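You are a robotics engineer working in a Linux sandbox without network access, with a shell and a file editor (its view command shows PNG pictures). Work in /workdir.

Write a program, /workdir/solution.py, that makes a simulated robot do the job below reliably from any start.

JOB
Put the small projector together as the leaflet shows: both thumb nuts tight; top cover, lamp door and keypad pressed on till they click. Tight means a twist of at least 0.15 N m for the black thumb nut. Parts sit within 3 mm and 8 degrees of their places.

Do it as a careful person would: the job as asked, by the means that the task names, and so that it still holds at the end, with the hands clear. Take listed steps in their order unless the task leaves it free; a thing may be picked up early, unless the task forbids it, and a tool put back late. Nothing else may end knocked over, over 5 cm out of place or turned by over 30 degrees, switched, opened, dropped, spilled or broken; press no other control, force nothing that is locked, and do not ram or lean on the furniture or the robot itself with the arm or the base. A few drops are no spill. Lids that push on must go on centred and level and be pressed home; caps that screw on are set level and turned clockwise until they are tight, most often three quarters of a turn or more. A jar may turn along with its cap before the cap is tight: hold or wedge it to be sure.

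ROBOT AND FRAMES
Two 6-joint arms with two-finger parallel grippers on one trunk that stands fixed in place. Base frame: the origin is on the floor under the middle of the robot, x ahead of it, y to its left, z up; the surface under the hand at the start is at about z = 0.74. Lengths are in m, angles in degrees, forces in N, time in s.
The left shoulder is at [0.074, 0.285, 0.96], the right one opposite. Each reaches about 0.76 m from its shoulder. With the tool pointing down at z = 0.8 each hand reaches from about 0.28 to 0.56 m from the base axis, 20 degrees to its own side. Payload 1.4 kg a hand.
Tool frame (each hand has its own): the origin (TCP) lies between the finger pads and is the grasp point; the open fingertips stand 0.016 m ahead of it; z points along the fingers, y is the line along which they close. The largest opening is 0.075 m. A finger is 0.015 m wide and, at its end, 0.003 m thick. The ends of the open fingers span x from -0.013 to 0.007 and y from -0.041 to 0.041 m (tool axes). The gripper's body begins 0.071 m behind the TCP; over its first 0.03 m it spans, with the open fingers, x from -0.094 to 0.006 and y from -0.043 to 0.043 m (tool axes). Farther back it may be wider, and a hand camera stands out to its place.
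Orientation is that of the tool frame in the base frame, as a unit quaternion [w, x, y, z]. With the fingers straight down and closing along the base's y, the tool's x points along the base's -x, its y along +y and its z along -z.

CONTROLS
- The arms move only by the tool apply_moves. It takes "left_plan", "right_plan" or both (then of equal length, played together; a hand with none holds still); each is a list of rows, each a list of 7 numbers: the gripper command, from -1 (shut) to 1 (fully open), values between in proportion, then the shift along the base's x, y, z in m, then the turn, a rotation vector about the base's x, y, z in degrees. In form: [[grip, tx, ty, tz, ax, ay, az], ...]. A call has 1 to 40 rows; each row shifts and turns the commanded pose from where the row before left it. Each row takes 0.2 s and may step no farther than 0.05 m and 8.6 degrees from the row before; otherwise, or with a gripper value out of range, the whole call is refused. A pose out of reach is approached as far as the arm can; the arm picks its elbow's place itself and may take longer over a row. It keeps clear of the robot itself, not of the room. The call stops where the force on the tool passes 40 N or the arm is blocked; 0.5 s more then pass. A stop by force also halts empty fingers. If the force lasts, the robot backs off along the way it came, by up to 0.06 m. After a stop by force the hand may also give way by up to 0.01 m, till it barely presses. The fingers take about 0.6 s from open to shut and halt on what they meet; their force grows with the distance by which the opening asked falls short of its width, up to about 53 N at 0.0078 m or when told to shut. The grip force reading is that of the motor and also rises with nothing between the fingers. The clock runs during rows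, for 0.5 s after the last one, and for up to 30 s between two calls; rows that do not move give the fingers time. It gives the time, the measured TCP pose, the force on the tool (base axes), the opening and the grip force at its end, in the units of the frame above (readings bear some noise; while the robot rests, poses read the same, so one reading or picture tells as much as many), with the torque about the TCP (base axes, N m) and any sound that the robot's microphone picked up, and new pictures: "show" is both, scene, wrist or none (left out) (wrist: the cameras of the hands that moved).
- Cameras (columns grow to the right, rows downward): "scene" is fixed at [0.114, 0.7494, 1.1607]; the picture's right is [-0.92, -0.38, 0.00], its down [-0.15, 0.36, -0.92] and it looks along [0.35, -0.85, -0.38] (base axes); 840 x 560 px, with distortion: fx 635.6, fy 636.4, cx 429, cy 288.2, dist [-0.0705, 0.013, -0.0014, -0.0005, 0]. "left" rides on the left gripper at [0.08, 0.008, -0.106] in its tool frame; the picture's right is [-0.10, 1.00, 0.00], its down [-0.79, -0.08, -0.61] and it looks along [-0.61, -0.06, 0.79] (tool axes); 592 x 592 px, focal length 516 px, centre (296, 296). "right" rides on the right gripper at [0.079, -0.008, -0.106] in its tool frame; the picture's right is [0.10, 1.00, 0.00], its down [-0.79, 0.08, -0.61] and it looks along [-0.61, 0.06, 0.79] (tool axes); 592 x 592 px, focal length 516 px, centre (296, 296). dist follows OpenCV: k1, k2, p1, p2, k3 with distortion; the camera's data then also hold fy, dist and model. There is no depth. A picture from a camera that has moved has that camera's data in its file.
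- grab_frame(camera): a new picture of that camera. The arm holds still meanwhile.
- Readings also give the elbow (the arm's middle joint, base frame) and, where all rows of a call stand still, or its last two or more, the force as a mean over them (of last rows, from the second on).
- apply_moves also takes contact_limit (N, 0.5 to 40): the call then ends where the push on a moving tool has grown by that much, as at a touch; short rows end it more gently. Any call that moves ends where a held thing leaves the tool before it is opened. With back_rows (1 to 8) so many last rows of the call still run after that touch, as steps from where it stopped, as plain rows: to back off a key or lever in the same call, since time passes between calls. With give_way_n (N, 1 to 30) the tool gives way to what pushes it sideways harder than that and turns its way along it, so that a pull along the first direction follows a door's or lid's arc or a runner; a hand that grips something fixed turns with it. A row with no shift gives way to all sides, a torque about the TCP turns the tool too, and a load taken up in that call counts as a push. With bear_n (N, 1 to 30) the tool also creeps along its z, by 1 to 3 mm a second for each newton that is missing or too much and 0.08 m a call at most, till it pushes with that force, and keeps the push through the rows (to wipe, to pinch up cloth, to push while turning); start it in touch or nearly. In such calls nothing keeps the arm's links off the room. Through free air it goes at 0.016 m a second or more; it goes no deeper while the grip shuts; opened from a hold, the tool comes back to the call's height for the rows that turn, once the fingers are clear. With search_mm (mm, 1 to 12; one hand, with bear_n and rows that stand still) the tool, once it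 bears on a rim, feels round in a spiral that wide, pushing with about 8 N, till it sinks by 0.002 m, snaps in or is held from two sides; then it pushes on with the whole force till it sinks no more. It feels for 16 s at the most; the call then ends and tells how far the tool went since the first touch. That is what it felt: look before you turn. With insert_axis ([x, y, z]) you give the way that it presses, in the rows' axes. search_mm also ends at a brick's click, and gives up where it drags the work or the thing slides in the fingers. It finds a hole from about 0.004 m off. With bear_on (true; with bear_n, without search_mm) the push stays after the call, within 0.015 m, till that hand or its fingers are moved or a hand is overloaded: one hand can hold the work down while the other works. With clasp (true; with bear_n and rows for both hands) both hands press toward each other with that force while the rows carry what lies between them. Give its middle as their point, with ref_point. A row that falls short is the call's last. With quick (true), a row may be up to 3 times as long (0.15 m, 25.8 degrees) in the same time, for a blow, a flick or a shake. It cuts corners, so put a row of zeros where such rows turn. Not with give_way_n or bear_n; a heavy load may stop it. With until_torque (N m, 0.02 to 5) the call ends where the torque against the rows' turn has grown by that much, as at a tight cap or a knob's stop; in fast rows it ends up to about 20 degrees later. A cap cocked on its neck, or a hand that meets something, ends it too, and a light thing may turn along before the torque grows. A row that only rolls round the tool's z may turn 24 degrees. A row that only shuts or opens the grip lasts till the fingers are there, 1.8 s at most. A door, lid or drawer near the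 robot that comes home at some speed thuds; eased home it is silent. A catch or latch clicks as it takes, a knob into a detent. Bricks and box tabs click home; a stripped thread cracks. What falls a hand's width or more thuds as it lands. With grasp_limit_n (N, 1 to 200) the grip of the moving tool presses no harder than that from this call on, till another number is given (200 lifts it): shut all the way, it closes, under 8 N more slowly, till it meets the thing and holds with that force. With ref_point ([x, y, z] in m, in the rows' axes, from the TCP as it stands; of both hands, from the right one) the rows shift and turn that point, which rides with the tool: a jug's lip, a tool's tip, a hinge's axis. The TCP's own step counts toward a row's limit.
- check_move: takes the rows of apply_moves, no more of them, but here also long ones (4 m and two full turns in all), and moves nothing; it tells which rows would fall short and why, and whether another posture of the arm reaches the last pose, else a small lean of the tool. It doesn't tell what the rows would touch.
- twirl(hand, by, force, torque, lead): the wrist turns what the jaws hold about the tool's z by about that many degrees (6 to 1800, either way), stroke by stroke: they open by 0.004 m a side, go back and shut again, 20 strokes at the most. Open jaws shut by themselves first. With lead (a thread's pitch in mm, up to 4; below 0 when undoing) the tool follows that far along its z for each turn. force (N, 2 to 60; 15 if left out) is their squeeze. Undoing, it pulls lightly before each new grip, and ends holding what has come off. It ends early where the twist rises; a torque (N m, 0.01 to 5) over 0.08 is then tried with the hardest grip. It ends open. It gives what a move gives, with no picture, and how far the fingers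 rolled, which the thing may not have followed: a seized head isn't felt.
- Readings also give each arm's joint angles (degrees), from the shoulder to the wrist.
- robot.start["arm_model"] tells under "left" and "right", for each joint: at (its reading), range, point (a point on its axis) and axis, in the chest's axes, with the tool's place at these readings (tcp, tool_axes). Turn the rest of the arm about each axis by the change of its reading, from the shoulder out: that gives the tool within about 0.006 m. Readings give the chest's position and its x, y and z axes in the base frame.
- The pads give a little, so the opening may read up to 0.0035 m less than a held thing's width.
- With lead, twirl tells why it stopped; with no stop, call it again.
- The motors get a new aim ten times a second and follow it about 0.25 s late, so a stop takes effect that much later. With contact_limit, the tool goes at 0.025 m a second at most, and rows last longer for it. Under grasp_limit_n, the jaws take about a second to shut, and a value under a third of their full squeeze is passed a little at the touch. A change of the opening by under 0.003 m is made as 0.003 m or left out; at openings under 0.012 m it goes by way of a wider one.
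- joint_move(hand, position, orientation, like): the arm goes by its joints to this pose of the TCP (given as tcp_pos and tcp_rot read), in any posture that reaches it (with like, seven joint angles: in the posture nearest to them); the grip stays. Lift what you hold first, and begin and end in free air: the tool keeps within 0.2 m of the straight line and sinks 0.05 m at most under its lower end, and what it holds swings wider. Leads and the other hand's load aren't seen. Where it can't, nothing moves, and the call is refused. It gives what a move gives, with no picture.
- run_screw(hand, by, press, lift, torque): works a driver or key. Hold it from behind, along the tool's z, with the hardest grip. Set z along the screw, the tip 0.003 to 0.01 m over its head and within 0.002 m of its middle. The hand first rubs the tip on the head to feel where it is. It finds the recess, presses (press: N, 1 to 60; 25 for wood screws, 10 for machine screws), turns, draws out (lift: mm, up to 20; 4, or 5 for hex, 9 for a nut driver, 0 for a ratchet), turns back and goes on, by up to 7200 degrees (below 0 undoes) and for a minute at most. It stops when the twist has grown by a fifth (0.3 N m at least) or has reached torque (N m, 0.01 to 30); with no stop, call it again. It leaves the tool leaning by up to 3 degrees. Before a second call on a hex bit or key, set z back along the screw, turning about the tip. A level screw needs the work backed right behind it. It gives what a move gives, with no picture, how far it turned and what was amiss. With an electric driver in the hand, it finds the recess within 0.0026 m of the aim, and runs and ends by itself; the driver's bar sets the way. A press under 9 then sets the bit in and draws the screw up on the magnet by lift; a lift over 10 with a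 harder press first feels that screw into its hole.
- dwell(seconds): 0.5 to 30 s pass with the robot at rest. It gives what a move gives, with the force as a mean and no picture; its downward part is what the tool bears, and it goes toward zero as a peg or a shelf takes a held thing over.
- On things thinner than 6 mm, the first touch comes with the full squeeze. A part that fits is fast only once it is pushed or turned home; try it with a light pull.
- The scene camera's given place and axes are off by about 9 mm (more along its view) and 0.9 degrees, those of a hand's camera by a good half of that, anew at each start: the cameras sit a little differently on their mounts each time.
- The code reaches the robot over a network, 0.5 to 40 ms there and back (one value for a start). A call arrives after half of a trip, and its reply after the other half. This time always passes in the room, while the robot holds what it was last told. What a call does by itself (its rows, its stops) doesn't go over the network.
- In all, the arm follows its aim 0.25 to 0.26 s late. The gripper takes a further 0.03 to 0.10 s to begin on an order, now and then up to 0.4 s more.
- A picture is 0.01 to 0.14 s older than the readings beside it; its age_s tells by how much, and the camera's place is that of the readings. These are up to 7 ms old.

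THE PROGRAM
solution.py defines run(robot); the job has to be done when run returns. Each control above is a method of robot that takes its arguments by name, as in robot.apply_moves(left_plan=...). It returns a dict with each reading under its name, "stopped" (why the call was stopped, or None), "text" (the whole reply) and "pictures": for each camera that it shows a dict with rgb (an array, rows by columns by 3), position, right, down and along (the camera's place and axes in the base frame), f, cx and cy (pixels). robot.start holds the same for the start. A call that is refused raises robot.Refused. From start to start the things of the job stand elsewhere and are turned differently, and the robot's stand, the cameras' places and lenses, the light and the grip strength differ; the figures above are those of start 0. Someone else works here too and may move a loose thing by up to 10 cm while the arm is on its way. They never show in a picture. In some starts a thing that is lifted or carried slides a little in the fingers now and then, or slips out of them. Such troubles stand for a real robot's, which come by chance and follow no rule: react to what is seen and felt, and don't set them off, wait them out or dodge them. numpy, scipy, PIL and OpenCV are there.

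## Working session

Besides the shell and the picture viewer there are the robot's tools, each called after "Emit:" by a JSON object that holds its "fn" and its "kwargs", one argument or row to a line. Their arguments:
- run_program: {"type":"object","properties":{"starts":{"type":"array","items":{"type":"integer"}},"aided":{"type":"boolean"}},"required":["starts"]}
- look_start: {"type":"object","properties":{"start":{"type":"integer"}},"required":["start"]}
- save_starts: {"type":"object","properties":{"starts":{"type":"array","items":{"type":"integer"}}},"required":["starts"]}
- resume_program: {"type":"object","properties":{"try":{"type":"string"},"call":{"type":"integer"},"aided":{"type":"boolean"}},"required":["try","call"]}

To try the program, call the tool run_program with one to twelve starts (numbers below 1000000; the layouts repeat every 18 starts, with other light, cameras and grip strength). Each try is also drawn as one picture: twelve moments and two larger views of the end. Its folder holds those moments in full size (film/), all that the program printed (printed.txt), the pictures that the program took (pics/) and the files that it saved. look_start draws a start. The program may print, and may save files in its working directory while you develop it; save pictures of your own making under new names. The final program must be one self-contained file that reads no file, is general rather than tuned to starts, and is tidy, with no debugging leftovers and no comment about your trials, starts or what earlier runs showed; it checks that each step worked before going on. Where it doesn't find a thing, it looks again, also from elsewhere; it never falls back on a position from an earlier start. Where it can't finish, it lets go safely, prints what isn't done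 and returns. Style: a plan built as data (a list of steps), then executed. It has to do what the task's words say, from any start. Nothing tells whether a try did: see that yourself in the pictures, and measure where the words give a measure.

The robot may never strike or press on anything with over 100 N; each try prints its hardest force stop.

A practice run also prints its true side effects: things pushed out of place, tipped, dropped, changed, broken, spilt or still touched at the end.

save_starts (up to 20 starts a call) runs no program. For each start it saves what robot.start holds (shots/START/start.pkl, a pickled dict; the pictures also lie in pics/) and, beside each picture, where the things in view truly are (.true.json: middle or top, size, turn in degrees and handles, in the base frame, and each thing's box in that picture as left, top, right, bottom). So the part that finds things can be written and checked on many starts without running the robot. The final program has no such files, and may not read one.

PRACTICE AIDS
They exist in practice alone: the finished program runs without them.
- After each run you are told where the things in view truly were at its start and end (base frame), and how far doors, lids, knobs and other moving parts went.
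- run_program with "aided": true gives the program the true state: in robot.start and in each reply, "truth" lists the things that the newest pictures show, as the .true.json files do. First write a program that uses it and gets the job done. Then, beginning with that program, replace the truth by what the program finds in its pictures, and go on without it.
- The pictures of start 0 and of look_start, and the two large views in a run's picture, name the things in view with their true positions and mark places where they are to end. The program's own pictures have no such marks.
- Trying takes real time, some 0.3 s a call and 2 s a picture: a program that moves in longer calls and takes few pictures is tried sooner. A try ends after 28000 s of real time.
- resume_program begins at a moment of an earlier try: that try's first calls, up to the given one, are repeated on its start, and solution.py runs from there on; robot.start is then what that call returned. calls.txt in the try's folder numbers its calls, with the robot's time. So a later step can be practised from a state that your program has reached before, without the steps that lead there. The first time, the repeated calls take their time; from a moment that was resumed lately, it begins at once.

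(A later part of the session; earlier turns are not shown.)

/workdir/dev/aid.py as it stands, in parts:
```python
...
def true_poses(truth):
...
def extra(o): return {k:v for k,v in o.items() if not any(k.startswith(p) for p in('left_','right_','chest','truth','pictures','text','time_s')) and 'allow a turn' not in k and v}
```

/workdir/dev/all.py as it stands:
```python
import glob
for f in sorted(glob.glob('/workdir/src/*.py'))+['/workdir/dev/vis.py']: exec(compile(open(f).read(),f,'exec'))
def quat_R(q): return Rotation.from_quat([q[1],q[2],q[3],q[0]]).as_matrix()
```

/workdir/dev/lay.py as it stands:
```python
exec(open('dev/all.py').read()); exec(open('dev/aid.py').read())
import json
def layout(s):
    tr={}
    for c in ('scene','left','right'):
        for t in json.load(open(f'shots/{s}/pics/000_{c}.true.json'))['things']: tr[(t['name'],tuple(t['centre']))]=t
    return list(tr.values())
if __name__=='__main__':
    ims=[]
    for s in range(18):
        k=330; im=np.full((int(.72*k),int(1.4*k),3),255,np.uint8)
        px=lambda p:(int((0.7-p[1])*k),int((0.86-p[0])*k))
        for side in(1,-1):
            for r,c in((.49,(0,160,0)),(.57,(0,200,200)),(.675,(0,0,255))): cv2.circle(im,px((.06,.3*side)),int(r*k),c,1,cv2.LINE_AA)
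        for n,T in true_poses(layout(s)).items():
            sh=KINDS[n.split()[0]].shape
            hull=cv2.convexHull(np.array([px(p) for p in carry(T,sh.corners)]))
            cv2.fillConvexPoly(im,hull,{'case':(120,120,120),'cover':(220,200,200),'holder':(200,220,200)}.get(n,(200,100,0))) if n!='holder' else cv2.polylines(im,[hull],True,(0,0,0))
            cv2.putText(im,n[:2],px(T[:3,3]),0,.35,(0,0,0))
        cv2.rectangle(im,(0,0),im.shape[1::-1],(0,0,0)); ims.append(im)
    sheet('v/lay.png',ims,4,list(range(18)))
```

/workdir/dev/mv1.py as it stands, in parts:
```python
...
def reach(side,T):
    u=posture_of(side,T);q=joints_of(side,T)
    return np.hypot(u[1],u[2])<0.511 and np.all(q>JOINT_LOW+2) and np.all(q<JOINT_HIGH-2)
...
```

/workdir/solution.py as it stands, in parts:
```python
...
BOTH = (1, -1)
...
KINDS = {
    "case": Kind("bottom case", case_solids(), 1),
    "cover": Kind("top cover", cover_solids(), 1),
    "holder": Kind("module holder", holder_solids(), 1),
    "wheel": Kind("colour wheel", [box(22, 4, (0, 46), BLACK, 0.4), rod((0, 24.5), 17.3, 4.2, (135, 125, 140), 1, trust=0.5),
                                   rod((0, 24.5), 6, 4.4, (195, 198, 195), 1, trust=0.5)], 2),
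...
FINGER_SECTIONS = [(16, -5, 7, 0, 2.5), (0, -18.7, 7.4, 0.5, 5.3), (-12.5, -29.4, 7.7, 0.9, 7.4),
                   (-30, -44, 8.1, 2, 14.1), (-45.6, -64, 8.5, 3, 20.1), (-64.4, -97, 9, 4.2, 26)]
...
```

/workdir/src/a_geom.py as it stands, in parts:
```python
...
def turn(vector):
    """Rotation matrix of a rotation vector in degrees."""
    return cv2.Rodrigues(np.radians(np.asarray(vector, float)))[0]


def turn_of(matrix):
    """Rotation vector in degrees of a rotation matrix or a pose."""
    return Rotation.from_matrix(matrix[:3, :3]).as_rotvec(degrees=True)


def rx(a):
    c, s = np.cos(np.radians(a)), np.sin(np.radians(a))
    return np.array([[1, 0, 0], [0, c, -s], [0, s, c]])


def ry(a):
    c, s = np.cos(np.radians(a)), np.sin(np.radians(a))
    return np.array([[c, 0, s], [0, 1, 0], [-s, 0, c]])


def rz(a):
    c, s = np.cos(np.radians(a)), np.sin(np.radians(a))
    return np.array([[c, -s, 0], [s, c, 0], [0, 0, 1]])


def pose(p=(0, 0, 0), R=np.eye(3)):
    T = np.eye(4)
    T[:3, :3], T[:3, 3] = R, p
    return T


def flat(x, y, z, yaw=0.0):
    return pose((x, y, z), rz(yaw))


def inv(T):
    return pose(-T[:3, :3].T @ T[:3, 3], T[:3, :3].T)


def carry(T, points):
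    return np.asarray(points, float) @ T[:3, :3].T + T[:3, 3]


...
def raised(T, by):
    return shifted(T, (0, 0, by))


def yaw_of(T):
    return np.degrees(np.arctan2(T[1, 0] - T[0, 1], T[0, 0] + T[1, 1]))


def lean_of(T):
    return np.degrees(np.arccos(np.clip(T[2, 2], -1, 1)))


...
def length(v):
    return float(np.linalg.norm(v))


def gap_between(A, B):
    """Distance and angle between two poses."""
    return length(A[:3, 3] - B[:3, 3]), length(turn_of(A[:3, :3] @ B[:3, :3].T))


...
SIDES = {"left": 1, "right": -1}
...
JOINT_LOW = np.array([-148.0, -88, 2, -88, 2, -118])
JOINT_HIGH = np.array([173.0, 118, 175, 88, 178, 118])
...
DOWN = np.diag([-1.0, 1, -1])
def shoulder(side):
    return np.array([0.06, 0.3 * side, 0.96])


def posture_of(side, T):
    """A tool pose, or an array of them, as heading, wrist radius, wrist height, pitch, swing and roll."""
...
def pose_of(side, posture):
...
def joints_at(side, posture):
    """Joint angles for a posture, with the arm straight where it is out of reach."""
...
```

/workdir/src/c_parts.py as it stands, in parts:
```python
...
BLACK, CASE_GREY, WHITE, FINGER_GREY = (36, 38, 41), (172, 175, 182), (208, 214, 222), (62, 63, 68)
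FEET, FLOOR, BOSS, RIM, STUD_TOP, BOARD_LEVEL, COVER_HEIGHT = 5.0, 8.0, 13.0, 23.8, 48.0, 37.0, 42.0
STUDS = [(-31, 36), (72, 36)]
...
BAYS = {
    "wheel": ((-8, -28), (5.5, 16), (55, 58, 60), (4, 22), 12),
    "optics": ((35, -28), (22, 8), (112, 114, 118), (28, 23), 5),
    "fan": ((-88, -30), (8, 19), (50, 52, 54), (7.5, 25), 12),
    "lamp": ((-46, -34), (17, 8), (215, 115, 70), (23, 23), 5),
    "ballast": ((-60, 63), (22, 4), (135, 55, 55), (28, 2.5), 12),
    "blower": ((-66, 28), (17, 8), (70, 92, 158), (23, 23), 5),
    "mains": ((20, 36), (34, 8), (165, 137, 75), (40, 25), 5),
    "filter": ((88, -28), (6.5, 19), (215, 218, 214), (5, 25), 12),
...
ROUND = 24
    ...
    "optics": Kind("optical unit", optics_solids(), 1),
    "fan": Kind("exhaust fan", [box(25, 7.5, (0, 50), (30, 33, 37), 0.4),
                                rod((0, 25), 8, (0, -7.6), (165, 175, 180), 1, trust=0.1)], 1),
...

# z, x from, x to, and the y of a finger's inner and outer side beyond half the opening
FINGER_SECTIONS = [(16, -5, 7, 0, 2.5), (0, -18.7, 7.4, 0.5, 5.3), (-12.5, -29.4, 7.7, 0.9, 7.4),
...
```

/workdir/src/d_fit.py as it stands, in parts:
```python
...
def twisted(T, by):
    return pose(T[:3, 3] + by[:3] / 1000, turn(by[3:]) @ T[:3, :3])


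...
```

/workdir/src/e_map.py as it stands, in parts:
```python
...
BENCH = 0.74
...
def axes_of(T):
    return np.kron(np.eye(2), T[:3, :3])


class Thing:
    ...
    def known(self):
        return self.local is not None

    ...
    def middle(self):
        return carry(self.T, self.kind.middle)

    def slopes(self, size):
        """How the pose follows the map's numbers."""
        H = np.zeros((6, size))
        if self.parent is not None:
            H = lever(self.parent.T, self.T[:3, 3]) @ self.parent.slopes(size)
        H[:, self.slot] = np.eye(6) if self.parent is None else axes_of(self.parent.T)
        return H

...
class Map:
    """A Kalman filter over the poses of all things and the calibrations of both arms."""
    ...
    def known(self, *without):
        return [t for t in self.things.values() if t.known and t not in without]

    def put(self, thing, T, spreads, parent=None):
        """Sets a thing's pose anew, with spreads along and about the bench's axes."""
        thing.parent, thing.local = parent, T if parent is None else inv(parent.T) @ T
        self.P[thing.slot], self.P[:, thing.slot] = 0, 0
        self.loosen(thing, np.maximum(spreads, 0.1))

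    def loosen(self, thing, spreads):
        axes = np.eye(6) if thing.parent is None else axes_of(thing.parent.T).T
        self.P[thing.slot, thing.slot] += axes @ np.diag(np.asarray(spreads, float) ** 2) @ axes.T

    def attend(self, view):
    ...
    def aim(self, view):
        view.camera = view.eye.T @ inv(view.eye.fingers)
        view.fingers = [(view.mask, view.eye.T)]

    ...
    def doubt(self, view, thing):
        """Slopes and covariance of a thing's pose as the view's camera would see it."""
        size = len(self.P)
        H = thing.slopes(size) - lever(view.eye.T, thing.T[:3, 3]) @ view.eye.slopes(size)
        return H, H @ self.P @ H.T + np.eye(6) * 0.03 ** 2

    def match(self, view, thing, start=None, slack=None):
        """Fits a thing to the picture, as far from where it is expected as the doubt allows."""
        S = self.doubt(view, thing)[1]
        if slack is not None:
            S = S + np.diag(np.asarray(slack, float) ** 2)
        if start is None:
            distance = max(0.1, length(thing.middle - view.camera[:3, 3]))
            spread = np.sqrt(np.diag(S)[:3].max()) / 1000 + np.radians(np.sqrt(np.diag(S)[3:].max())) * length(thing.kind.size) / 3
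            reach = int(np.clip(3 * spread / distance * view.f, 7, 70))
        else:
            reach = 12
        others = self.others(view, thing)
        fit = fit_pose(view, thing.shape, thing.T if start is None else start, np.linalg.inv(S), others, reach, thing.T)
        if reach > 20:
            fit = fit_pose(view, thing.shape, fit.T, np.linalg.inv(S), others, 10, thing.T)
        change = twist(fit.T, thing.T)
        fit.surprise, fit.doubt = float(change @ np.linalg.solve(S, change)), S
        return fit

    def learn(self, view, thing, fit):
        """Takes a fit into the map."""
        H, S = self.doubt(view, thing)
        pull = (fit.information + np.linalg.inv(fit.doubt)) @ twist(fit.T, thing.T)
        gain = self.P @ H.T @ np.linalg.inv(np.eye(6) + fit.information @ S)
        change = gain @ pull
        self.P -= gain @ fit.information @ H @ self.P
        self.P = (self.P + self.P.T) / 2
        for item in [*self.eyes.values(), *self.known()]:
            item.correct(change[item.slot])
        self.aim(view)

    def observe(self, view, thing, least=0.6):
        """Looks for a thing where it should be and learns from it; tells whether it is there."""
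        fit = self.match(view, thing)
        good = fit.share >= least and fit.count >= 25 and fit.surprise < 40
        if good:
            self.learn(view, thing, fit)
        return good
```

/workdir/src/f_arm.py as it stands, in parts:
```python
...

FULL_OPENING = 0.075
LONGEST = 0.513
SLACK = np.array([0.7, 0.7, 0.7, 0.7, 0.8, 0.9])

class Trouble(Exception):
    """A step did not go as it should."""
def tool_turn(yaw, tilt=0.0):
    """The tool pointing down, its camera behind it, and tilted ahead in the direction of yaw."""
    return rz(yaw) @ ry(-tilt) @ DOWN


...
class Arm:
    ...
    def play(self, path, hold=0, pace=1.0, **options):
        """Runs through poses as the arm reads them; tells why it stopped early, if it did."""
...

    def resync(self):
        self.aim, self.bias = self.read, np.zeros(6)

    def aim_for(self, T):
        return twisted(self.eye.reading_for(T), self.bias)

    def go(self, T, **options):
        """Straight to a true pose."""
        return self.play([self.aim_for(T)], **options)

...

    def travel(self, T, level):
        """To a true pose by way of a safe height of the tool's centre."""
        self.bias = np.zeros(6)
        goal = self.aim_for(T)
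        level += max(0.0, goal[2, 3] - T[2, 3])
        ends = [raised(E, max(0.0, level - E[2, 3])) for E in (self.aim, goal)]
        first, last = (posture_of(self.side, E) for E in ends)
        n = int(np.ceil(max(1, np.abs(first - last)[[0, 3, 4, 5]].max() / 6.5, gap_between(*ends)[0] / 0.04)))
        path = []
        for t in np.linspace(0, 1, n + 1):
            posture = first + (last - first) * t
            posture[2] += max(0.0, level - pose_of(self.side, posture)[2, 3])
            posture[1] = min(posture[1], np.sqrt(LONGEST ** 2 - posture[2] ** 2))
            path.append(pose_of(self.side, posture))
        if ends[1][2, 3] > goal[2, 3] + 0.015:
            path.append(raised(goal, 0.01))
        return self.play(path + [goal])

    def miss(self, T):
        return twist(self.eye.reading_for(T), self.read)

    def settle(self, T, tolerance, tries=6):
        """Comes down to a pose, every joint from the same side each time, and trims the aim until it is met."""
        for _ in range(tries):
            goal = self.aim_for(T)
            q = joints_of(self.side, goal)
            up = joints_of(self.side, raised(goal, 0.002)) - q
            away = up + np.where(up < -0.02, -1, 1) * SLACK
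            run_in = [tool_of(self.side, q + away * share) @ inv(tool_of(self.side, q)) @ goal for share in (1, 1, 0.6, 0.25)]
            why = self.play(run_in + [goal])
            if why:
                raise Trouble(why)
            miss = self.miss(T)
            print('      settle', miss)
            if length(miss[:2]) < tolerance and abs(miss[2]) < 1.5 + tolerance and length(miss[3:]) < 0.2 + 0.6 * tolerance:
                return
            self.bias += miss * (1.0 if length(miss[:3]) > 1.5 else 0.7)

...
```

```bash
cd /workdir && cat > src/f_room.py <<'E'


# ------------------------------------------------------------ room for the hand

FULL_OPENING = 0.075
MARGINS = (1, 2, 3, 4, 6, 9)
SQUEEZE_COST = {0: np.inf, 1: 7.0, 2: 2.2, 3: 0.9, 4: 0.4, 6: 0.15, 9: 0.0}
CAMERA_SPOT = np.array([0.082, 0.0, -0.109])


def hand_points():
    """Points on the fingers (y as of a shut hand) and on the rail and the camera, with room to spare."""
    sections = np.array(FINGER_SECTIONS)[::-1]
    finger = []
    for z in [*np.arange(16, -30, -3.0), *np.arange(-32, -65, -6.0)]:
        x0, x1, y0, y1 = (np.interp(z, sections[:, 0], column) for column in sections[:, 1:].T)
        step = 3.0 if z > -30 else 6.0
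        finger += [(x, y1, z) for x in np.linspace(x0, x1, int((x1 - x0) / step) + 2)]
        finger += [(x, y, z) for x in (x0, x1) for y in np.linspace(y0, y1, int((y1 - y0) / step) + 2)[:-1]]
    rail = [(x, y, z) for x in range(-102, 23, 8) for y in range(-72, 73, 8) for z in (-56, -90) if z == -56 or x > 10]
    ball = np.mgrid[-3:4, -3:4, -3:4].reshape(3, -1).T
    ball = ball[np.abs(ball).max(1) == 3]
    camera = ball / np.linalg.norm(ball, axis=1)[:, None] * 21 + CAMERA_SPOT * 1000
    return np.array(finger) / 1000, np.vstack([rail, camera]) / 1000


FINGER_POINTS, BODY_POINTS = hand_points()


def gripper_points(opening):
    finger = FINGER_POINTS + (0, opening / 2, 0)
    return np.vstack([finger, finger * (1, -1, 1), BODY_POINTS])


def box_points(shape, step=0.02):
    """Points throughout the box round a shape."""
    lines = [np.linspace(a, b, int((b - a) / step) + 2) for a, b in zip(shape.low, shape.high)]
    return np.stack(np.meshgrid(*lines), -1).reshape(-1, 3)


def disc(radius):
    return cv2.getStructuringElement(cv2.MORPH_ELLIPSE, (2 * radius + 1, 2 * radius + 1))


class Relief:
    """The heights of a scene in cells of 1 mm, widened by each of the margins and, for travel, by more."""

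    def __init__(self, scene, ground=BENCH):
        tops = []
        for shape, T in scene:
            tops += np.split(carry(T, shape.corners), shape.starts[1:])
        everything = np.vstack(tops + [[(0.4, 0, 0)]] * (not tops))[:, :2]
        self.corner = everything.min(0) - 0.03
        self.size = np.ceil((everything.max(0) + 0.03 - self.corner) * 1000).astype(int)
        heights = np.full(self.size[::-1], ground, np.float32)
        for top in sorted(tops, key=lambda top: top[:, 2].max()):
            outline = cv2.convexHull(np.rint((top[:, :2] - self.corner) * 16000).astype(np.int32))
            cv2.fillConvexPoly(heights, outline, float(top[:, 2].max()), shift=4)
        self.layers = []
        for margin in range(1, MARGINS[-1] + 1):
            if margin in MARGINS:
                self.layers.append(heights)
            heights = cv2.dilate(heights, cv2.getStructuringElement(cv2.MORPH_CROSS if margin % 2 else cv2.MORPH_RECT, (3, 3)))
        self.wide, self.top = cv2.dilate(heights, np.ones((25, 25), np.uint8)), float(heights.max())

    def cells(self, points):
        x, y = np.clip(np.rint((points[:, :2] - self.corner) * 1000).astype(int), 0, self.size - 1).T
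        return y, x

    def clearance(self, points):
        """About how many mm the points keep from the scene, also while they rise straight up."""
        points = points[points[:, 2] < self.top + 0.003]
        cells, passed = self.cells(points), 0
        for margin, layer in zip(MARGINS, self.layers):
            if np.any(points[:, 2] < layer[cells] + min(margin, 6) * 0.00025):
                break
            passed = margin
        return passed

    def rise(self, points):
        """How far the points must rise to be above all that is near them."""
        return float(np.max(self.wide[self.cells(points)] - points[:, 2]))


class Bench:
    """A grid that tells where the pictures have shown the bare bench."""

    CELL, CORNER, SIZE = 0.004, np.array([0.1, -0.9]), (230, 450)

    def __init__(self):
        self.points = self.CORNER + np.moveaxis(np.indices(self.SIZE), 0, -1) * self.CELL
        self.bare = np.zeros(self.SIZE, np.uint8)

    def cells(self, points):
        index = np.clip(np.rint((points[..., :2] - self.CORNER) / self.CELL).astype(int), 0, np.array(self.SIZE) - 1)
        return index[..., 0], index[..., 1]

    def covered(self, scene):
        grid = np.zeros(self.SIZE, np.uint8)
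        for shape, T in scene:
            x, y = self.cells(carry(T, shape.corners))
            cv2.fillConvexPoly(grid, cv2.convexHull(np.c_[y, x].astype(np.int32)), 1)
        return grid

    def room(self, scene=()):
        """For each cell, how far it is from the bench's edge and from these things."""
        free = cv2.morphologyEx(self.bare, cv2.MORPH_CLOSE, disc(8)) & (1 - self.covered(scene))
        return cv2.distanceTransform(np.pad(free, 1), cv2.DIST_L2, 5)[1:-1, 1:-1] * self.CELL
E
git mv 2>/dev/null; mv src/f_arm.py src/g_arm.py; rm src/g_plan.py
python - <<'E'
s=open('/workdir/src/g_arm.py').read()
s=s.replace("FULL_OPENING = 0.075\n","")
s=s.replace("            print('      settle', miss)\n","")
a=s.index("    def travel("); b=s.index("    def miss(")
s=s[:a]+'''    def path_between(self, A, B, level, step):
        """Poses from above A to above B at a height of the tool's centre, the joints turning evenly."""
        ends = [raised(E, max(0.0, level - E[2, 3])) for E in (A, B)]
        first, last = (posture_of(self.side, E) for E in ends)
        n = int(np.ceil(max(1, np.abs(first - last)[[0, 3, 4, 5]].max() / 160 / step, gap_between(*ends)[0] / step)))
        path = []
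        for t in np.linspace(0, 1, n + 1):
            posture = first + (last - first) * t
            posture[2] += max(0.0, level - pose_of(self.side, posture)[2, 3])
            posture[1] = min(posture[1], np.sqrt(LONGEST ** 2 - posture[2] ** 2))
            path.append(pose_of(self.side, posture))
        return path

    def outline(self, opening=None):
        """Points on the hand and on what it holds, in the tool's frame."""
        points = gripper_points(max(self.opening, self.grip) if opening is None else opening)[::4]
        if self.held is None:
            return points
        return np.vstack([points, carry(self.held.local, box_points(self.held.shape))])

    def relief(self, *without):
        return Relief([(t.shape, t.T) for t in self.world.known(*without) if not t.rides_with(self.eye)])

    def safe_level(self, T):
        """The lowest height of the tool's centre at which it passes over everything on its way to T."""
        relief, points, level = self.relief(), self.outline(), min(self.T[2, 3], T[2, 3])
        for P in self.path_between(self.T, T, level, 0.012):
            level = max(level, P[2, 3] + relief.rise(carry(P, points)) + HEADROOM)
        return level

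    def travel(self, T, level=0.0):
        """To a true pose, over all that is known and no lower than level."""
        level = max(level, self.safe_level(T))
        sag = self.aim[2, 3] - self.read[2, 3]
        self.bias = np.array([0, 0, 1000 * max(sag, 0.0) * (self.held is not None), 0, 0, 0])
        goal = self.aim_for(T)
        level += max(goal[2, 3] - T[2, 3], self.aim[2, 3] - self.T[2, 3])
        path = self.path_between(self.aim, goal, level, 0.04)
        if path[0][2, 3] > self.aim[2, 3] + 0.005:
            path.insert(0, path[0])
        if path[-1][2, 3] > goal[2, 3] + 0.015:
            path += [path[-1], raised(goal, 0.01)]
        self.move(path + [goal])

'''+s[b:]
s=s.replace('''    def resync(self):''','''    def move(self, path, **options):
        why = self.play(path, **options)
        if why:
            raise Trouble(why)

    def resync(self):''')
s=s.replace("        return self.play([self.aim_for(T)], **options)","        self.move([self.aim_for(T)], **options)")
s=s.replace('''            why = self.play(run_in + [goal])
            if why:
                raise Trouble(why)
''','''            self.move(run_in + [goal])
''')
s=s.replace("LONGEST = 0.513\n","LONGEST, HEADROOM = 0.513, 0.018\n")
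open('/workdir/src/g_arm.py','w').write(s)
s=open('/workdir/src/e_map.py').read()
s=s.replace('''    def slopes(self, size):
        """How the pose follows the map's numbers."""''','''    def rides_with(self, other):
        return self.parent is other or isinstance(self.parent, Thing) and self.parent.rides_with(other)

    def slopes(self, size):
        """How the pose follows the map's numbers."""''')
open('/workdir/src/e_map.py','w').write(s)
E
cat > src/h_plan.py <<'E'


# ------------------------------------------------- choosing grips and routes

# x, y and the height of the fingertips on the part, direction of closing, width (mm), and a cost
GRIPS = {
    "wheel": [(0, 0, 30, 0, 44, 0), (0, 0, 30, 90, 8, 0.8)],
    "optics": [(0, -6, 20, 0, 56, 0), (0, 4, 20, 0, 56, 0.5)],
    "fan": [(0, 0, 34, 0, 50, 0), (0, 0, 34, 90, 15, 0.8)],
    "lamp": [(0, 0, 36.5, 0, 8, 0.2), (0, 0, 21, 90, 46, 0), (0, 0, 21, 0, 46, 0.3)],
    "ballast": [(0, 0, 22, 0, 56, 0), (0, 0, 20, 90, 12, 0.5)],
    "blower": [(x, 0, 6.5, 90, 46, abs(x) / 20) for x in (-9, 0, 9)],
    "mains": [(0, 0, 9, 90, 26, 0), (0, 0, 12, 0, 27.4, 1)],
    "filter": [(0, 0, 27, 0, 50, 0), (0, 0, 28, 90, 10, 0.8)],
    "speaker": [(0, 0, 17, 0, 36, 0), (0, 0, 17, 90, 12, 0.8)],
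    "spacer": [(0, 0, 14, 0, 12, 0)],
    "video": [(0, 0, 6, 90, 23.4, 0), (0, 0, 6, 0, 24, 0.5)],
    "nut": [(0, 0, 9, 0, 22.8, 0)],
    "keypad": [(0, 0, 6.5, 90, 30, 0), (0, 0, 6.5, 0, 48, 0.3)],
    "door": [(0, 0, 9.5, 90, 6.8, 0), (0, 0, 9.5, 0, 30, 0.5)],
    "cover": [(30, 61.4, 32, 90, 27.2, 0), (-46, -66.6, 32, 90, 16.7, 0.5), (-88.5, -34, 32, 0, 33, 1), (78.6, 35, 32, 0, 52.8, 1)],
    "case": [(x, s * 73.5, 13, 90, 3, abs(x) / 80) for x in (-75, -40, -10, 20, 75) for s in BOTH if (x, s) != (20, -1)]
            + [(s * 103.5, y, 13, 0, 3, 1) for y in (-50, 6) for s in BOTH],
}
TILTS = (-20, -10, 0, 10, 18, 25, 32, 38, 44, 50, 56, 62)
FINGERTIP = np.array([0.001, 0.0, 0.016])
TIGHT_ROOM = 0.0025
HOP = 3.0
YAWS = np.arange(0, 360, 15)


class Grip:
    """The tool's pose in a part's frame, the width between the fingers, and a cost."""

    def __init__(self, G, width, cost=0.0):
        self.G, self.width, self.cost = G, width, cost

    def opening(self, room):
        return float(np.clip(self.width + 2 * room, 0.0125, FULL_OPENING))

    def clearance(self, relief, T):
        return relief.clearance(carry(T @ self.G, gripper_points(self.opening(TIGHT_ROOM))))


def upright_grip(spot, yaw, tilt, width, cost):
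    R = tool_turn(yaw, tilt)
    tip = np.asarray(spot, float) + (0, 0, 6 * abs(np.sin(np.radians(tilt))))
    tip[:2] += rz(yaw)[:2, 0] * 5 * np.sin(np.radians(tilt))
    return Grip(pose(tip / 1000 - R @ FINGERTIP * (tilt != 0 or (0, 0, 1)), R), width / 1000, cost)


@functools.cache
def grips_of(kind):
    """The grips on an upright part, but for those that its symmetry repeats."""
    own = Relief([(KINDS[kind].shape, np.eye(4))], ground=0.0)
    ways = (90, -90) if KINDS[kind].symmetry == 1 else (90,)
    grips = [upright_grip((x, y, z), angle + way, tilt, width, cost)
             for x, y, z, angle, width, cost in GRIPS[kind] for way in ways for tilt in TILTS]
    return [grip for grip in grips if grip.clearance(own, np.eye(4))]


def righting_grips(thing):
    """Grips on a part that lies on its side; they close along the axis about which it stands up."""
    up = np.r_[thing.T[2, :2], 0] / length(thing.T[2, :2])
    axis, corners, grips = np.cross(up, (0, 0, 1)), thing.shape.solids[0].corners, []
    tip = corners.mean(0) * (1, 1, 1.4) + up * max(0.0, 0.0068 - np.ptp(corners @ up) / 2)
    for way in BOTH:
        for tilt in np.radians((34, 40, 45, 50, 56)):
            z = -np.cos(tilt) * up - (0, 0, np.sin(tilt))
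            R = np.c_[np.cross(way * axis, z), way * axis, z]
            grips.append(Grip(pose(tip - R @ FINGERTIP, R), float(np.ptp(corners @ axis))))
    return grips


def copies(kind, T):
    """The poses in which a part looks as it does at T."""
    count = KINDS[kind].symmetry
    return np.array([T @ flat(0, 0, 0, 360 * k / count) for k in range(count)])


def strain(arm, T):
    """Costs for how awkward true tool poses are for the arm; infinite where they are out of reach."""
    x = arm.eye.numbers
    read = T @ inv(arm.eye.mount @ twisted(np.eye(4), x[12:18]) @ arm.eye.fingers)
    read[..., :3, 3] -= x[7:10] / 1000
    posture = posture_of(arm.side, read)
    spare = LONGEST - np.hypot(posture[1], np.maximum(-posture[2], posture[2] + 0.05))
    q = np.moveaxis(joints_at(arm.side, posture), 0, -1) - x[:6]
    room = np.minimum(q - JOINT_LOW, JOINT_HIGH - q).min(-1)
    camera = T[..., 0, :3] @ CAMERA_SPOT + T[..., 0, 3]
    cost = (2 * np.maximum(0, 1 - spare / 0.04) ** 2 + np.maximum(0, 1 - room / 15) + np.maximum(0, 0.26 - posture[1]) / 0.05
            + (np.maximum(0, np.abs(posture[4]) - 20) / 25) ** 2)
    return np.where((spare > 0) & (room > 3) & (camera > 0.228) & (posture[1] > 0.16), cost, np.inf)


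def tilt_of(T):
    """How far tool poses are tilted toward their camera's side."""
    return -np.degrees(np.arcsin(np.clip(T[..., 2, 0], -1, 1)))


def bench_cost(arm, T):
    return strain(arm, T) + (tilt_of(T) / 55) ** 2


def seat_cost(arm, kind, T):
    """Costs for tool poses that put a part into its place; a nut needs an upright hand that can turn."""
    cost = strain(arm, T) + ((tilt_of(T) + 3) / 22) ** 2
    if kind != "nut":
        return cost
    stroke = np.max([strain(arm, T @ flat(0, 0, 0, angle)) for angle in (-50, 50)], 0)
    return np.where(np.abs(tilt_of(T)) < 2.5, cost + stroke, np.inf)


def cheapest(bounds, extra, most=400):
    """The index at which bounds plus a costly extra is least, and that sum."""
    best, least = None, np.inf
    order = np.argsort(bounds, axis=None)[:most]
    for index in zip(*np.unravel_index(order, bounds.shape)):
        if bounds[index] >= least:
            break
        value = bounds[index] + extra(*index)
        if value < least:
            best, least = index, value
    return best, least


def spots_for(kind, room, bench, step=0.024):
    """Upright poses on the bench, by places and yaws, and how far each keeps from what is in the way."""
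    every = round(step / bench.CELL)
    places = bench.points[::every, ::every][room[::every, ::every] > 0.004]
    places = places[np.min([np.hypot(*(places - shoulder(side)[:2]).T) for side in SIDES.values()], 0) < 0.62]
    poses = np.array([[flat(0, 0, BENCH, yaw) for yaw in YAWS]] * len(places)).reshape(-1, len(YAWS), 4, 4)
    poses[..., :2, 3] = places[:, None]
    foot = np.unique(box_points(KINDS[kind].shape, 0.012)[:, :2], axis=0)
    turned = np.array([foot @ rz(yaw)[:2, :2].T for yaw in YAWS])
    return poses, np.array([room[bench.cells(turned + place)].min(1) for place in places]).reshape(-1, len(YAWS))


class Route:
    """The ways of a thing to its goals: straight, or by way of free spots where it is gripped anew."""

    def __init__(self, job, thing, goals, final, scene, spots_only=False):
        self.job, self.thing, self.goals, self.final = job, thing, goals, final
        self.scene, self.relief, self.spots_only = scene, Relief(scene), spots_only
        self.hands = [(arm, grip) for arm in job.arms.values() for grip in grips_of(thing.sort)]
        self.spots = self.onward = None

    def to_goal(self, arm, grip):
        """The best goal for a thing held so, and its cost."""
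        index, cost = cheapest(self.final(arm, self.goals @ grip.G),
                               lambda k: SQUEEZE_COST[grip.clearance(self.relief, self.goals[k])], 40)
        return index and self.goals[index], cost

    def study_spots(self):
        """For each free spot, the cost of going on from there with each hand and grip."""
        bench, count = self.job.bench, self.thing.kind.symmetry
        poses, margins = spots_for(self.thing.sort, bench.room(self.scene), bench)
        roomy = margins.max(1) > 0.016
        self.spots, margins = poses[roomy], margins[roomy]
        self.crowding = np.where(margins > 0.016, 1.5 * np.maximum(0, 1 - margins / 0.05) ** 2, np.inf)
        costs = np.stack([bench_cost(arm, self.spots @ grip.G) for arm, grip in self.hands], -1)
        gripping = np.array([grip.cost for _, grip in self.hands])
        ahead = np.array([self.to_goal(*hand)[1] for hand in self.hands])
        for _ in range(2):
            self.onward = (costs + gripping + ahead).reshape(len(costs), count, len(YAWS) // count, len(self.hands))
            remaining = np.tile(self.onward.min((1, 3)), count) + self.crowding + HOP
            ahead = np.minimum(ahead, (costs + remaining[..., None]).min((0, 1), initial=np.inf))
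        self.remaining = remaining

    def to_spot(self, arm, grip):
        """The best free spot for a thing held so, and the cost of the whole way from there."""
        if self.spots is None:
            self.study_spots()

        def squeezes(place, yaw):
            onward = self.onward[place, :, yaw % self.onward.shape[2]]
            turned = self.spots[place, yaw % self.onward.shape[2]::self.onward.shape[2]]
            again = cheapest(onward, lambda k, m: SQUEEZE_COST[self.hands[m][1].clearance(self.relief, turned[k])], 12)[1]
            return SQUEEZE_COST[grip.clearance(self.relief, self.spots[place, yaw])] + again - onward.min()

        index, cost = cheapest(bench_cost(arm, self.spots @ grip.G) + self.remaining, squeezes, 30)
        return index and self.spots[index], cost

    def destination(self, arm, grip):
        """Where a thing held so should go next, whether that is a goal, and the cost."""
        goal, straight = (None, np.inf) if self.spots_only else self.to_goal(arm, grip)
        spot, roundabout = (None, np.inf) if straight < HOP + 1 else self.to_spot(arm, grip)
        return (goal, True, straight) if straight <= roundabout else (spot, False, roundabout)

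    def first_grip(self, shunned=()):
        """The arm and grip with which to take the thing, its pose as that grip sees it, and the cost."""
        thing, options = self.thing, []
        lying = lean_of(thing.T) > 45
        starts = thing.T[None] if lying else copies(thing.sort, thing.T)
        hands = [(arm, grip) for arm in self.job.arms.values() for grip in righting_grips(thing)] if lying else self.hands
        for arm, grip in hands:
            tools = starts @ grip.G
            repeats = sum((np.abs(tools - T).max((1, 2)) < 0.1) * 2.5 for T in shunned)
            index, cost = cheapest(bench_cost(arm, tools) + grip.cost + repeats,
                                   lambda k: SQUEEZE_COST[grip.clearance(self.relief, starts[k])])
            if index:
                options.append((cost, arm, grip, starts[index]))
        best = (None, None, None, np.inf)
        for spots in (False, True):
            for cost, arm, grip, start in sorted(options, key=lambda option: option[0]):
                if cost + HOP * spots < best[3] and (spots or not self.spots_only):
                    total = cost + (self.to_spot if spots else self.to_goal)(arm, grip)[1]
                    best = (arm, grip, start, total) if total < best[3] else best
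        return best
E
sed -i '1i import functools\n' src/a_geom.py; head -8 src/a_geom.py
```

```text
import functools

import numpy as np
import cv2
from scipy.spatial.transform import Rotation


# ---------------------------------------------------------------- geometry
```

```bash
cd /workdir && python - <<'E'
s=open('src/h_plan.py').read()
s=s.replace("FINGERTIP = np.array([0.001, 0.0, 0.016])","FINGERTIP = np.array([0.0, 0.0, 0.016])").replace("R @ FINGERTIP * (tilt != 0 or (0, 0, 1))","R @ FINGERTIP")
s=s.replace('''    def __init__(self, job, thing, goals, final, scene, spots_only=False):
        self.job, self.thing, self.goals, self.final = job, thing, goals, final
        self.scene, self.relief, self.spots_only = scene, Relief(scene), spots_only
''','''    def __init__(self, job, thing, goals, final, reserved=()):
        """With reserved, a scene that is yet to come about, the thing is only to be moved out of its way."""
        self.job, self.thing, self.goals, self.final = job, thing, goals, final
        scene = [(t.shape, t.T) for t in job.world.known(thing) if not t.rides_with(thing)]
        self.scene, self.relief, self.spots_only = scene + list(reserved), Relief(scene), bool(reserved)
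        self.around_goal = Relief(reserved) if reserved else self.relief
''')
s=s.replace("grip.clearance(self.relief, self.goals[k])","grip.clearance(self.around_goal, self.goals[k])")
s+='''

def seated_scene(T, before):
    """The case at T with all that goes into it before the named part."""
    names = list(SEATS)[:list(SEATS).index(before)]
    return [(KINDS["case"].shape, T)] + [(KINDS[name.split()[0]].shape, T @ SEATS[name].in_case) for name in names]


def work_costs(job, places):
    """For poses of the case, the summed cost of fitting all parts that are still loose."""
    total = np.zeros(len(places))
    loose = [job.world[name] for name in SEATS if not job.world[name].fitted]
    for thing in sorted(loose, key=lambda thing: thing.sort != "nut"):
        relief, alive = Relief(seated_scene(np.eye(4), thing.name), ground=0.0), np.isfinite(total)
        seats = copies(thing.sort, SEATS[thing.name].in_case)[::3 if thing.kind.symmetry == ROUND else 1]
        least = np.full(alive.sum(), np.inf)
        for grip in grips_of(thing.sort):
            if not -15 < tilt_of(grip.G) < (1 if thing.sort == "nut" else 35):
                continue
            at_hand = thing.known and lean_of(thing.T) < 45
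            fetch = {arm: min(HOP + 1.5, bench_cost(arm, copies(thing.sort, thing.T) @ grip.G).min() if at_hand else np.inf)
                     for arm in job.arms.values()}
            for seat in seats:
                squeeze = SQUEEZE_COST[grip.clearance(relief, seat)] + grip.cost
                for arm in fetch if np.isfinite(squeeze) else ():
                    least = np.minimum(least, seat_cost(arm, thing.sort, places[alive] @ (seat @ grip.G)) + squeeze + fetch[arm])
        total[alive] += least
    return total


def in_the_way(thing, places, margin=0.02):
    """Whether a thing stands where the case would at each of these poses."""
    rim = np.unique(box_points(thing.shape, 0.03)[:, :2], axis=0)
    rim = carry(thing.T, np.c_[rim, np.full(len(rim), thing.kind.middle[2])])
    local = (rim[:, :2] - places[..., None, :2, 3]) @ places[..., :2, :2]
    return np.any(np.all(np.abs(local) < KINDS["case"].size[:2] / 2 + margin, -1), -1)


def best_case_place(job):
    """Where the case should stand for the work: its present pose, if moving it is not worth the trouble."""
    world, case = job.world, job.world["case"]
    others = [t for t in world.known(case) if t.parent is not case]
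    fixed = [t for t in others if t.sort in ("holder", "cover")]
    places, margins = spots_for("case", job.bench.room([(t.shape, t.T) for t in fixed]), job.bench, 0.02)
    places, margins = places[margins > 0.018], margins[margins > 0.018]
    moving = np.min([bench_cost(arm, case.T @ grip.G) + bench_cost(arm, places @ grip.G) + grip.cost
                     for arm in job.arms.values() for grip in grips_of("case")
                     if np.isfinite(strain(arm, case.T @ grip.G))] + [np.full(len(places), 3 * HOP)], 0)
    moving += HOP + np.maximum(0, 1 - margins / 0.04) * 2
    moving += sum(in_the_way(thing, places) * (HOP + 1) for thing in others)
    places, moving = np.concatenate([case.T[None], places]), np.r_[0, moving]
    return places[np.argmin(moving + work_costs(job, places))]


def viewpoint(arm, point, distance=0.36, turned=0):
    """A tool pose from which the camera looks down on a point past the fingers, and its cost."""
    heading = np.degrees(np.arctan2(*(point - shoulder(arm.side))[1::-1]))
    poses, costs = [], []
    for by, tilt, share in itertools.product(range(-90, 91, 15), (-20, -10, 0, 10, 20, 30), (1, 0.85, 0.7)):
        R = tool_turn(heading + by, tilt)
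        poses.append(pose(point - R @ (ry(-23)[:, 2] * distance * share + CAMERA_SPOT), R))
        costs.append(((tilt + 20) / 30) ** 2 + 5 * (1 - share) + ((by - turned) / 45) ** 2)
    poses = np.array(poses)
    costs = np.where(poses[:, 2, 3] > BENCH + 0.1, costs + strain(arm, poses), np.inf)
    return poses[np.argmin(costs)], costs.min()
'''
open('src/h_plan.py','w').write(s)
s=open('src/a_geom.py').read().replace("import functools\n","import functools\nimport itertools\n"); open('src/a_geom.py','w').write(s)
s=open('src/c_parts.py').read()
s=s.replace('''# z, x from, x to,''','''

class Seat:
    """A part's place: what takes it, its pose there, and from what height (mm) on it is guided."""

    def __init__(self, host, spot, z, yaw, entry):
        self.host, self.S, self.entry = host, flat(spot[0] / 1000, spot[1] / 1000, z / 1000, yaw), entry / 1000
        self.in_case = raised(self.S, RIM / 1000 * (host == "cover"))


SEATS = {name: Seat("case", bay[0], FLOOR, 90 * (bay[3][0] < 10), bay[4]) for name, bay in BAYS.items()}
SEATS.update({f"spacer {k}": Seat("case", stud, BOSS, 0, STUD_TOP - BOSS) for k, stud in enumerate(STUDS, 1)})
SEATS["video"] = Seat("case", np.mean(STUDS, 0), BOARD_LEVEL, 0, STUD_TOP - BOARD_LEVEL)
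SEATS.update({f"nut {k}": Seat("case", stud, NUT_LEVEL, 0, STUD_TOP - NUT_LEVEL) for k, stud in enumerate(STUDS, 1)})
SEATS["cover"] = Seat("case", (0, 0), RIM, 0, 5.7)
SEATS["keypad"] = Seat("cover", (30.2, 35), COVER_HEIGHT - 5.3, 0, 5.3)
SEATS["door"] = Seat("cover", (-46, -34.3), COVER_HEIGHT - 6, 0, 6)

# z, x from, x to,''').replace("}\n\n\n\nclass Seat","}\n\n\nclass Seat")
s=s.replace("FEET, FLOOR, BOSS, RIM, STUD_TOP, BOARD_LEVEL, COVER_HEIGHT = 5.0, 8.0, 13.0, 23.8, 48.0, 37.0, 42.0","FEET, FLOOR, BOSS, RIM, STUD_TOP = 5.0, 8.0, 13.0, 23.8, 48.0\nBOARD_LEVEL, NUT_LEVEL, COVER_HEIGHT = 37.0, 38.6, 42.0")
open('src/c_parts.py','w').write(s)
s=open('src/e_map.py').read()
s=s.replace('''with spreads along and about the bench's axes."""''','''with spreads along and about its parent's axes."""''')
s=s.replace('''        axes = np.eye(6) if thing.parent is None else axes_of(thing.parent.T).T
        self.P[thing.slot, thing.slot] += axes @ np.diag(np.asarray(spreads, float) ** 2) @ axes.T
''','''        self.P[thing.slot, thing.slot] += np.diag(np.asarray(spreads, float) ** 2)
''')
s=s.replace('''        S = self.doubt(view, thing)[1]
        if slack is not None:
            S = S + np.diag(np.asarray(slack, float) ** 2)
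''','''        H, S = self.doubt(view, thing)
        if slack is not None:
            S = S + (H[:, thing.slot] * np.square(slack)) @ H[:, thing.slot].T
''')
a=s.index("    def observe(")
s=s[:a]+'''    def observe(self, view, thing, slack=None):
        """Looks for a thing where it should be, or within some slack of that, and learns from it if it is there."""
        fit = self.match(view, thing, slack=slack)
        fit.good = fit.count >= 25 and fit.surprise < 35 and fit.share >= (0.5 if slack is None else 0.6)
        if fit.good:
            if slack is not None:
                self.loosen(thing, slack)
            self.learn(view, thing, fit)
        return fit
'''
open('src/e_map.py','w').write(s)
E
cat > dev/dry.py <<'E'
# planner only: all layouts, perfect execution
exec(open('dev/lay.py').read().split("if __name__")[0])
class FA:
    def __init__(s,h,w): s.hand=h; s.side=SIDES[h]; s.eye=w.eyes[h]
class FJ: pass
def make(s):
    j=FJ(); m=pose([.08,0,-.106],np.array([[0,1,0],[-.79,0,-.61],[-.61,0,.79]]).T); m=pose(m[:3,3],turn(turn_of(m)))
    j.world=w=Map({h:m for h in SIDES}); j.arms={h:FA(h,w) for h in SIDES}; j.bench=Bench()
    tr=layout(s); P=true_poses(tr)
    for t in tr:
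        if t['name']=='exhaust fan' and t['tilt']>45: P['fan']=flat(*t['centre'],t['yaw'])@pose((0,0,0),rx(90))@flat(0,0,-.025)
    for n,T in P.items(): w.put(w[n],T,np.ones(6))
    near=min(P['holder'][0,3]-.075,min(carry(T,w[n].shape.corners)[:,0].min() for n,T in P.items())-.01); g=j.bench.points
    j.bench.bare[(g[...,0]>near)&(g[...,0]<near+.42)&(np.abs(g[...,1])<.7)]=1
    for n,y in(('keypad',0.1),('door',0.35)):
        room=j.bench.room([(t.shape,t.T) for t in w.known()]); d=np.hypot(g[...,0]-near-.05,g[...,1]-y)+9*(room<.05); p=g[np.unravel_index(d.argmin(),d.shape)]
        w.put(w[n],flat(*p,BENCH,37*s),np.ones(6))
    return j
def move(j,t,goals,final,reserved=()):
    out=''
    for hop in range(4):
        r=Route(j,t,goals,final,reserved); arm,g,start,c=r.first_grip()
        if arm is None: return out+' FAIL'
        T,isgoal,c2=r.destination(arm,g); out+=f' {arm.hand[0]}{tilt_of(start@g.G):.0f}' + (f'({c:.1f})' if hop==0 else '')
        j.world.put(t,T,np.ones(6))
        if isgoal or reserved: return out
    return out+' LOOP'
for s in map(int,sys.argv[1:]):
    t0=time.time(); j=make(s); w=j.world; case=w['case']; T=best_case_place(j)
    print('==',s,'case',case.T[:2,3],round(yaw_of(case.T)),'->',T[:2,3],round(yaw_of(T)),'%.1fs'%(time.time()-t0)); out=[]
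    if gap_between(T,case.T)[0]>1e-6:
        for t in w.known(case):
            if in_the_way(t,T): out.append('*'+t.name+move(j,t,copies(t.sort,T@SEATS[t.name].in_case),lambda a,P:seat_cost(a,t.sort,P),seated_scene(T,t.name)))
        out.append('case'+move(j,case,T[None],bench_cost))
    for n,seat in SEATS.items():
        t=w[n]; out.append(n+move(j,t,copies(t.sort,case.T@seat.in_case),lambda a,P:seat_cost(a,t.sort,P))); w.put(t,case.T@seat.in_case,np.ones(6),case); t.fitted=True
    print('  ',' | '.join(out),'%.1fs'%(time.time()-t0),flush=True)
E
python dev/dry.py 0 1 2 6
```

```text
== 0 case [ 0.42 -0.07] -96 -> [ 0.4  -0.08] -150 1.4s
   case r-0(0.1) | wheel r-0(0.9) | optics r-0(2.2) | fan r18(3.3) | lamp r10(0.4) | ballast r10(1.2) | blower r18(8.5) | mains r-0(0.0) | filter r-10(0.9) | speaker r-0(0.4) | spacer 1 r-20(1.2) | spacer 2 r-0(0.4) | video r10(0.5) | nut 1 r25(3.4) r-0 | nut 2 l-0(3.0) r-0 | cover l-0(2.8) | keypad r-0(0.7) | door l10(3.1) 2.4s
== 1 case [0.69 0.09] -107 -> [0.69 0.09] -107 0.7s
   wheel l44(6.4) | optics r44(13.9) l44 | fan r62(15.3) l18 l38 | lamp r38(10.1) l44 | ballast FAIL | blower FAIL | mains FAIL | filter l44(6.5) | speaker l56(17.3) | spacer 1 FAIL | spacer 2 FAIL | video FAIL | nut 1 FAIL | nut 2 FAIL | cover l56(13.6) l38 | keypad FAIL | door l38(6.0) 5.6s
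== 2 case [ 0.55 -0.1 ] -90 -> [0.46 0.42] -90 0.7s
   *door l-0(3.1) | case l25(2.8) | wheel r10(3.4) l-0 | optics FAIL | fan r18(3.4) l-0 | lamp r-0(3.9) l-0 | ballast r56(6.2) l-10 | blower r32(12.6) l18 | mains r18(4.3) l10 | filter r10(3.4) l-0 | speaker r10(3.7) l-0 | spacer 1 l-10(0.3) | spacer 2 r-0(3.6) l-0 | video l-0(0.0) | nut 1 l-0(1.2) | nut 2 l-0(0.1) | cover l32(4.0) | keypad l-0(0.4) | door l-0(0.0) 3.4s
== 6 case [0.41 0.02] -90 -> [0.38 0.  ] -90 0.9s
   case l-0(0.1) | wheel r-0(0.0) | optics r32(10.8) r-0 | fan r40(7.1) r10 | lamp r25(1.8) | ballast r18(2.0) | blower r18(8.5) | mains r18(1.3) | filter r-0(0.0) | speaker r-0(0.4) | spacer 1 r-0(0.2) | spacer 2 r-0(0.4) | video l32(3.4) | nut 1 l-0(0.7) | nut 2 l18(3.8) r-0 | cover l10(1.4) | keypad l10(1.2) | door l-0(0.0) 2.7s
```

```bash
cd /workdir && python - <<'E'
s=open('src/h_plan.py').read()
a=s.index('GRIPS = {'); b=s.index('TILTS = ')
s=s[:a]+'''GRIPS = {
    "wheel": [(0, 0, 30, 0, 44, 0), (0, 0, 30, 90, 8, 0.8)],
    "optics": [(0, y, 20, 0, 56, cost) for y, cost in ((-6, 0), (4, 0.5), (15, 2), (-16, 1))] + [(0, 9.3, 35.5, 90, 24, 1.5)],
    "fan": [(0, 0, 34, 0, 50, 0), (0, 0, 34, 90, 15, 0.8), (-17, 0, 34, 90, 15, 2)],
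    "lamp": [(0, 0, 36.5, 0, 8, 0.2), (0, 0, 21, 90, 46, 0), (0, 0, 21, 0, 46, 0.3),
             (0, -16, 24, 0, 46, 2), (16, 0, 24, 90, 46, 2)],
    "ballast": [(0, 0, 22, 0, 56, 0), (0, 0, 20, 90, 12, 0.5)],
    "blower": [(x, 0, 6.5, 90, 46, (x / 12) ** 2) for x in (-9, 0, 9, 16)],
    "mains": [(0, 0, 9, 90, 26, 0), (0, 0, 12, 0, 27.4, 1)],
    "filter": [(0, 0, 27, 0, 50, 0), (0, 0, 28, 90, 10, 0.8)],
    "speaker": [(0, 0, 17, 0, 36, 0), (0, 0, 17, 90, 12, 0.8)],
    "spacer": [(0, 0, 14, 0, 12, 0)],
    "video": [(0, 0, 6, 90, 23.4, 0), (0, 0, 6, 0, 24, 0.5)],
    "nut": [(0, 0, 9, 0, 22.8, 0)],
    "keypad": [(0, 0, 6.5, 90, 30, 0), (0, 0, 6.5, 0, 48, 0.3)],
    "door": [(0, 0, 9.5, 90, 6.8, 0), (0, 0, 9.5, 0, 30, 0.5)],
    "cover": [(30, 61.4, 32, 90, 27.2, 0), (-46, -66.6, 32, 90, 16.7, 0.5), (-88.5, -34, 32, 0, 33, 1), (78.6, 35, 32, 0, 52.8, 1)],
    "case": [(x, s * 73.5, 13, 90, 3, abs(x) / 80) for x in (-75, -40, -10, 20, 75) for s in BOTH if (x, s) != (20, -1)]
            + [(s * 103.5, y, 13, 0, 3, 1) for y in (-50, 6) for s in BOTH],
}
'''+s[b:]
open('src/h_plan.py','w').write(s)
s=open('src/c_parts.py').read()
l1='    "ballast": ((-60, 63), (22, 4), (135, 55, 55), (28, 2.5), 12),\n'; l2='    "blower": ((-66, 28), (17, 8), (70, 92, 158), (23, 23), 5),\n'
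s=s.replace(l1+l2,l2+l1); open('src/c_parts.py','w').write(s)
E
cat > t.py <<'E'
import sys; sys.argv=sys.argv[:1]
exec(open('dev/dry.py').read())
j=make(1); w=j.world; case=w['case']
for n in SEATS:
    rel=Relief(seated_scene(np.eye(4),n),0.); k=n.split()[0]
    r={}
    for g in grips_of(k):
        for S in copies(k,SEATS[n].in_case)[::3 if KINDS[k].symmetry==24 else 1]:
            if -15<tilt_of(g.G)<20: r.setdefault((round(g.width*1000),round(yaw_of(S@g.G@pose((0,0,0),DOWN)))),{}).setdefault(round(tilt_of(g.G)),[]).append(g.clearance(rel,S))
    print(n,' '.join(f'{a}:'+''.join(str(max(v)) for v in b.values()) for a,b in r.items()))
places,m=spots_for('case',j.bench.room([(w[n].shape,w[n].T) for n in('holder','cover')]),j.bench,.02); places=places[m>.018]; print(len(places),np.isfinite(work_costs(j,places)).sum())
print([ (round(tilt_of(g.G)),a.hand) for g in grips_of('case') for a in j.arms.values() if np.isfinite(strain(a,case.T@g.G))])
E
python t.py
```

```text
wheel (44, 180):9999 (44, 0):9999 (8, -90):9999 (8, 90):9999
optics (56, 90):2222 (56, -90):2222 (24, 180):9999 (24, 0):9999
fan (50, 180):9999 (50, 0):9999 (15, -90):9999 (15, 90):9999
lamp (8, 90):9999 (8, -90):9999 (46, 180):9999 (46, 0):9999 (46, 90):1222 (46, -90):1211
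blower (46, 180):0004 (46, -90):0000 (46, 0):2463 (46, 90):0001
ballast (56, 90):2244 (56, -90):0222 (12, 180):9999 (12, 0):9999
mains (26, 180):9999 (26, 0):9999 (27, 90):9 (27, -90):9
filter (50, 180):9999 (50, 0):9999 (10, -90):9999 (10, 90):9999
speaker (36, 180):4444 (36, 0):4446 (12, -90):1111 (12, 90):1111
spacer 1 (12, 90):2466 (12, 135):0266 (12, 180):6666 (12, -135):6666 (12, -90):4666 (12, -45):6666 (12, 0):6666 (12, 45):4466
spacer 2 (12, 90):0000 (12, 135):0000 (12, 180):4443 (12, -135):0000 (12, -90):0000 (12, -45):0000 (12, 0):0023 (12, 45):0000
video (23, 180):9999 (23, 0):9999 (24, 90):9999 (24, -90):9999
nut 1 (23, 90):9999 (23, 135):9999 (23, 180):9999 (23, -135):9999 (23, -90):9999 (23, -45):9999 (23, 0):9999 (23, 45):9999
nut 2 (23, 90):9999 (23, 135):9999 (23, 180):9999 (23, -135):9999 (23, -90):9999 (23, -45):9999 (23, 0):9999 (23, 45):9999
cover (27, 180):9999 (27, 0):9999 (17, 180):2222 (17, 0):2222 (33, 90):9999 (33, -90):9999 (53, 90):99 (53, -90):99
keypad (30, 180):4443 (30, 0):4443 (48, 90):4443 (48, -90):4443
door (7, 180):9999 (7, 0):9999 (30, 90):9999 (30, -90):9999
4326 153
[(44, 'right')]
```

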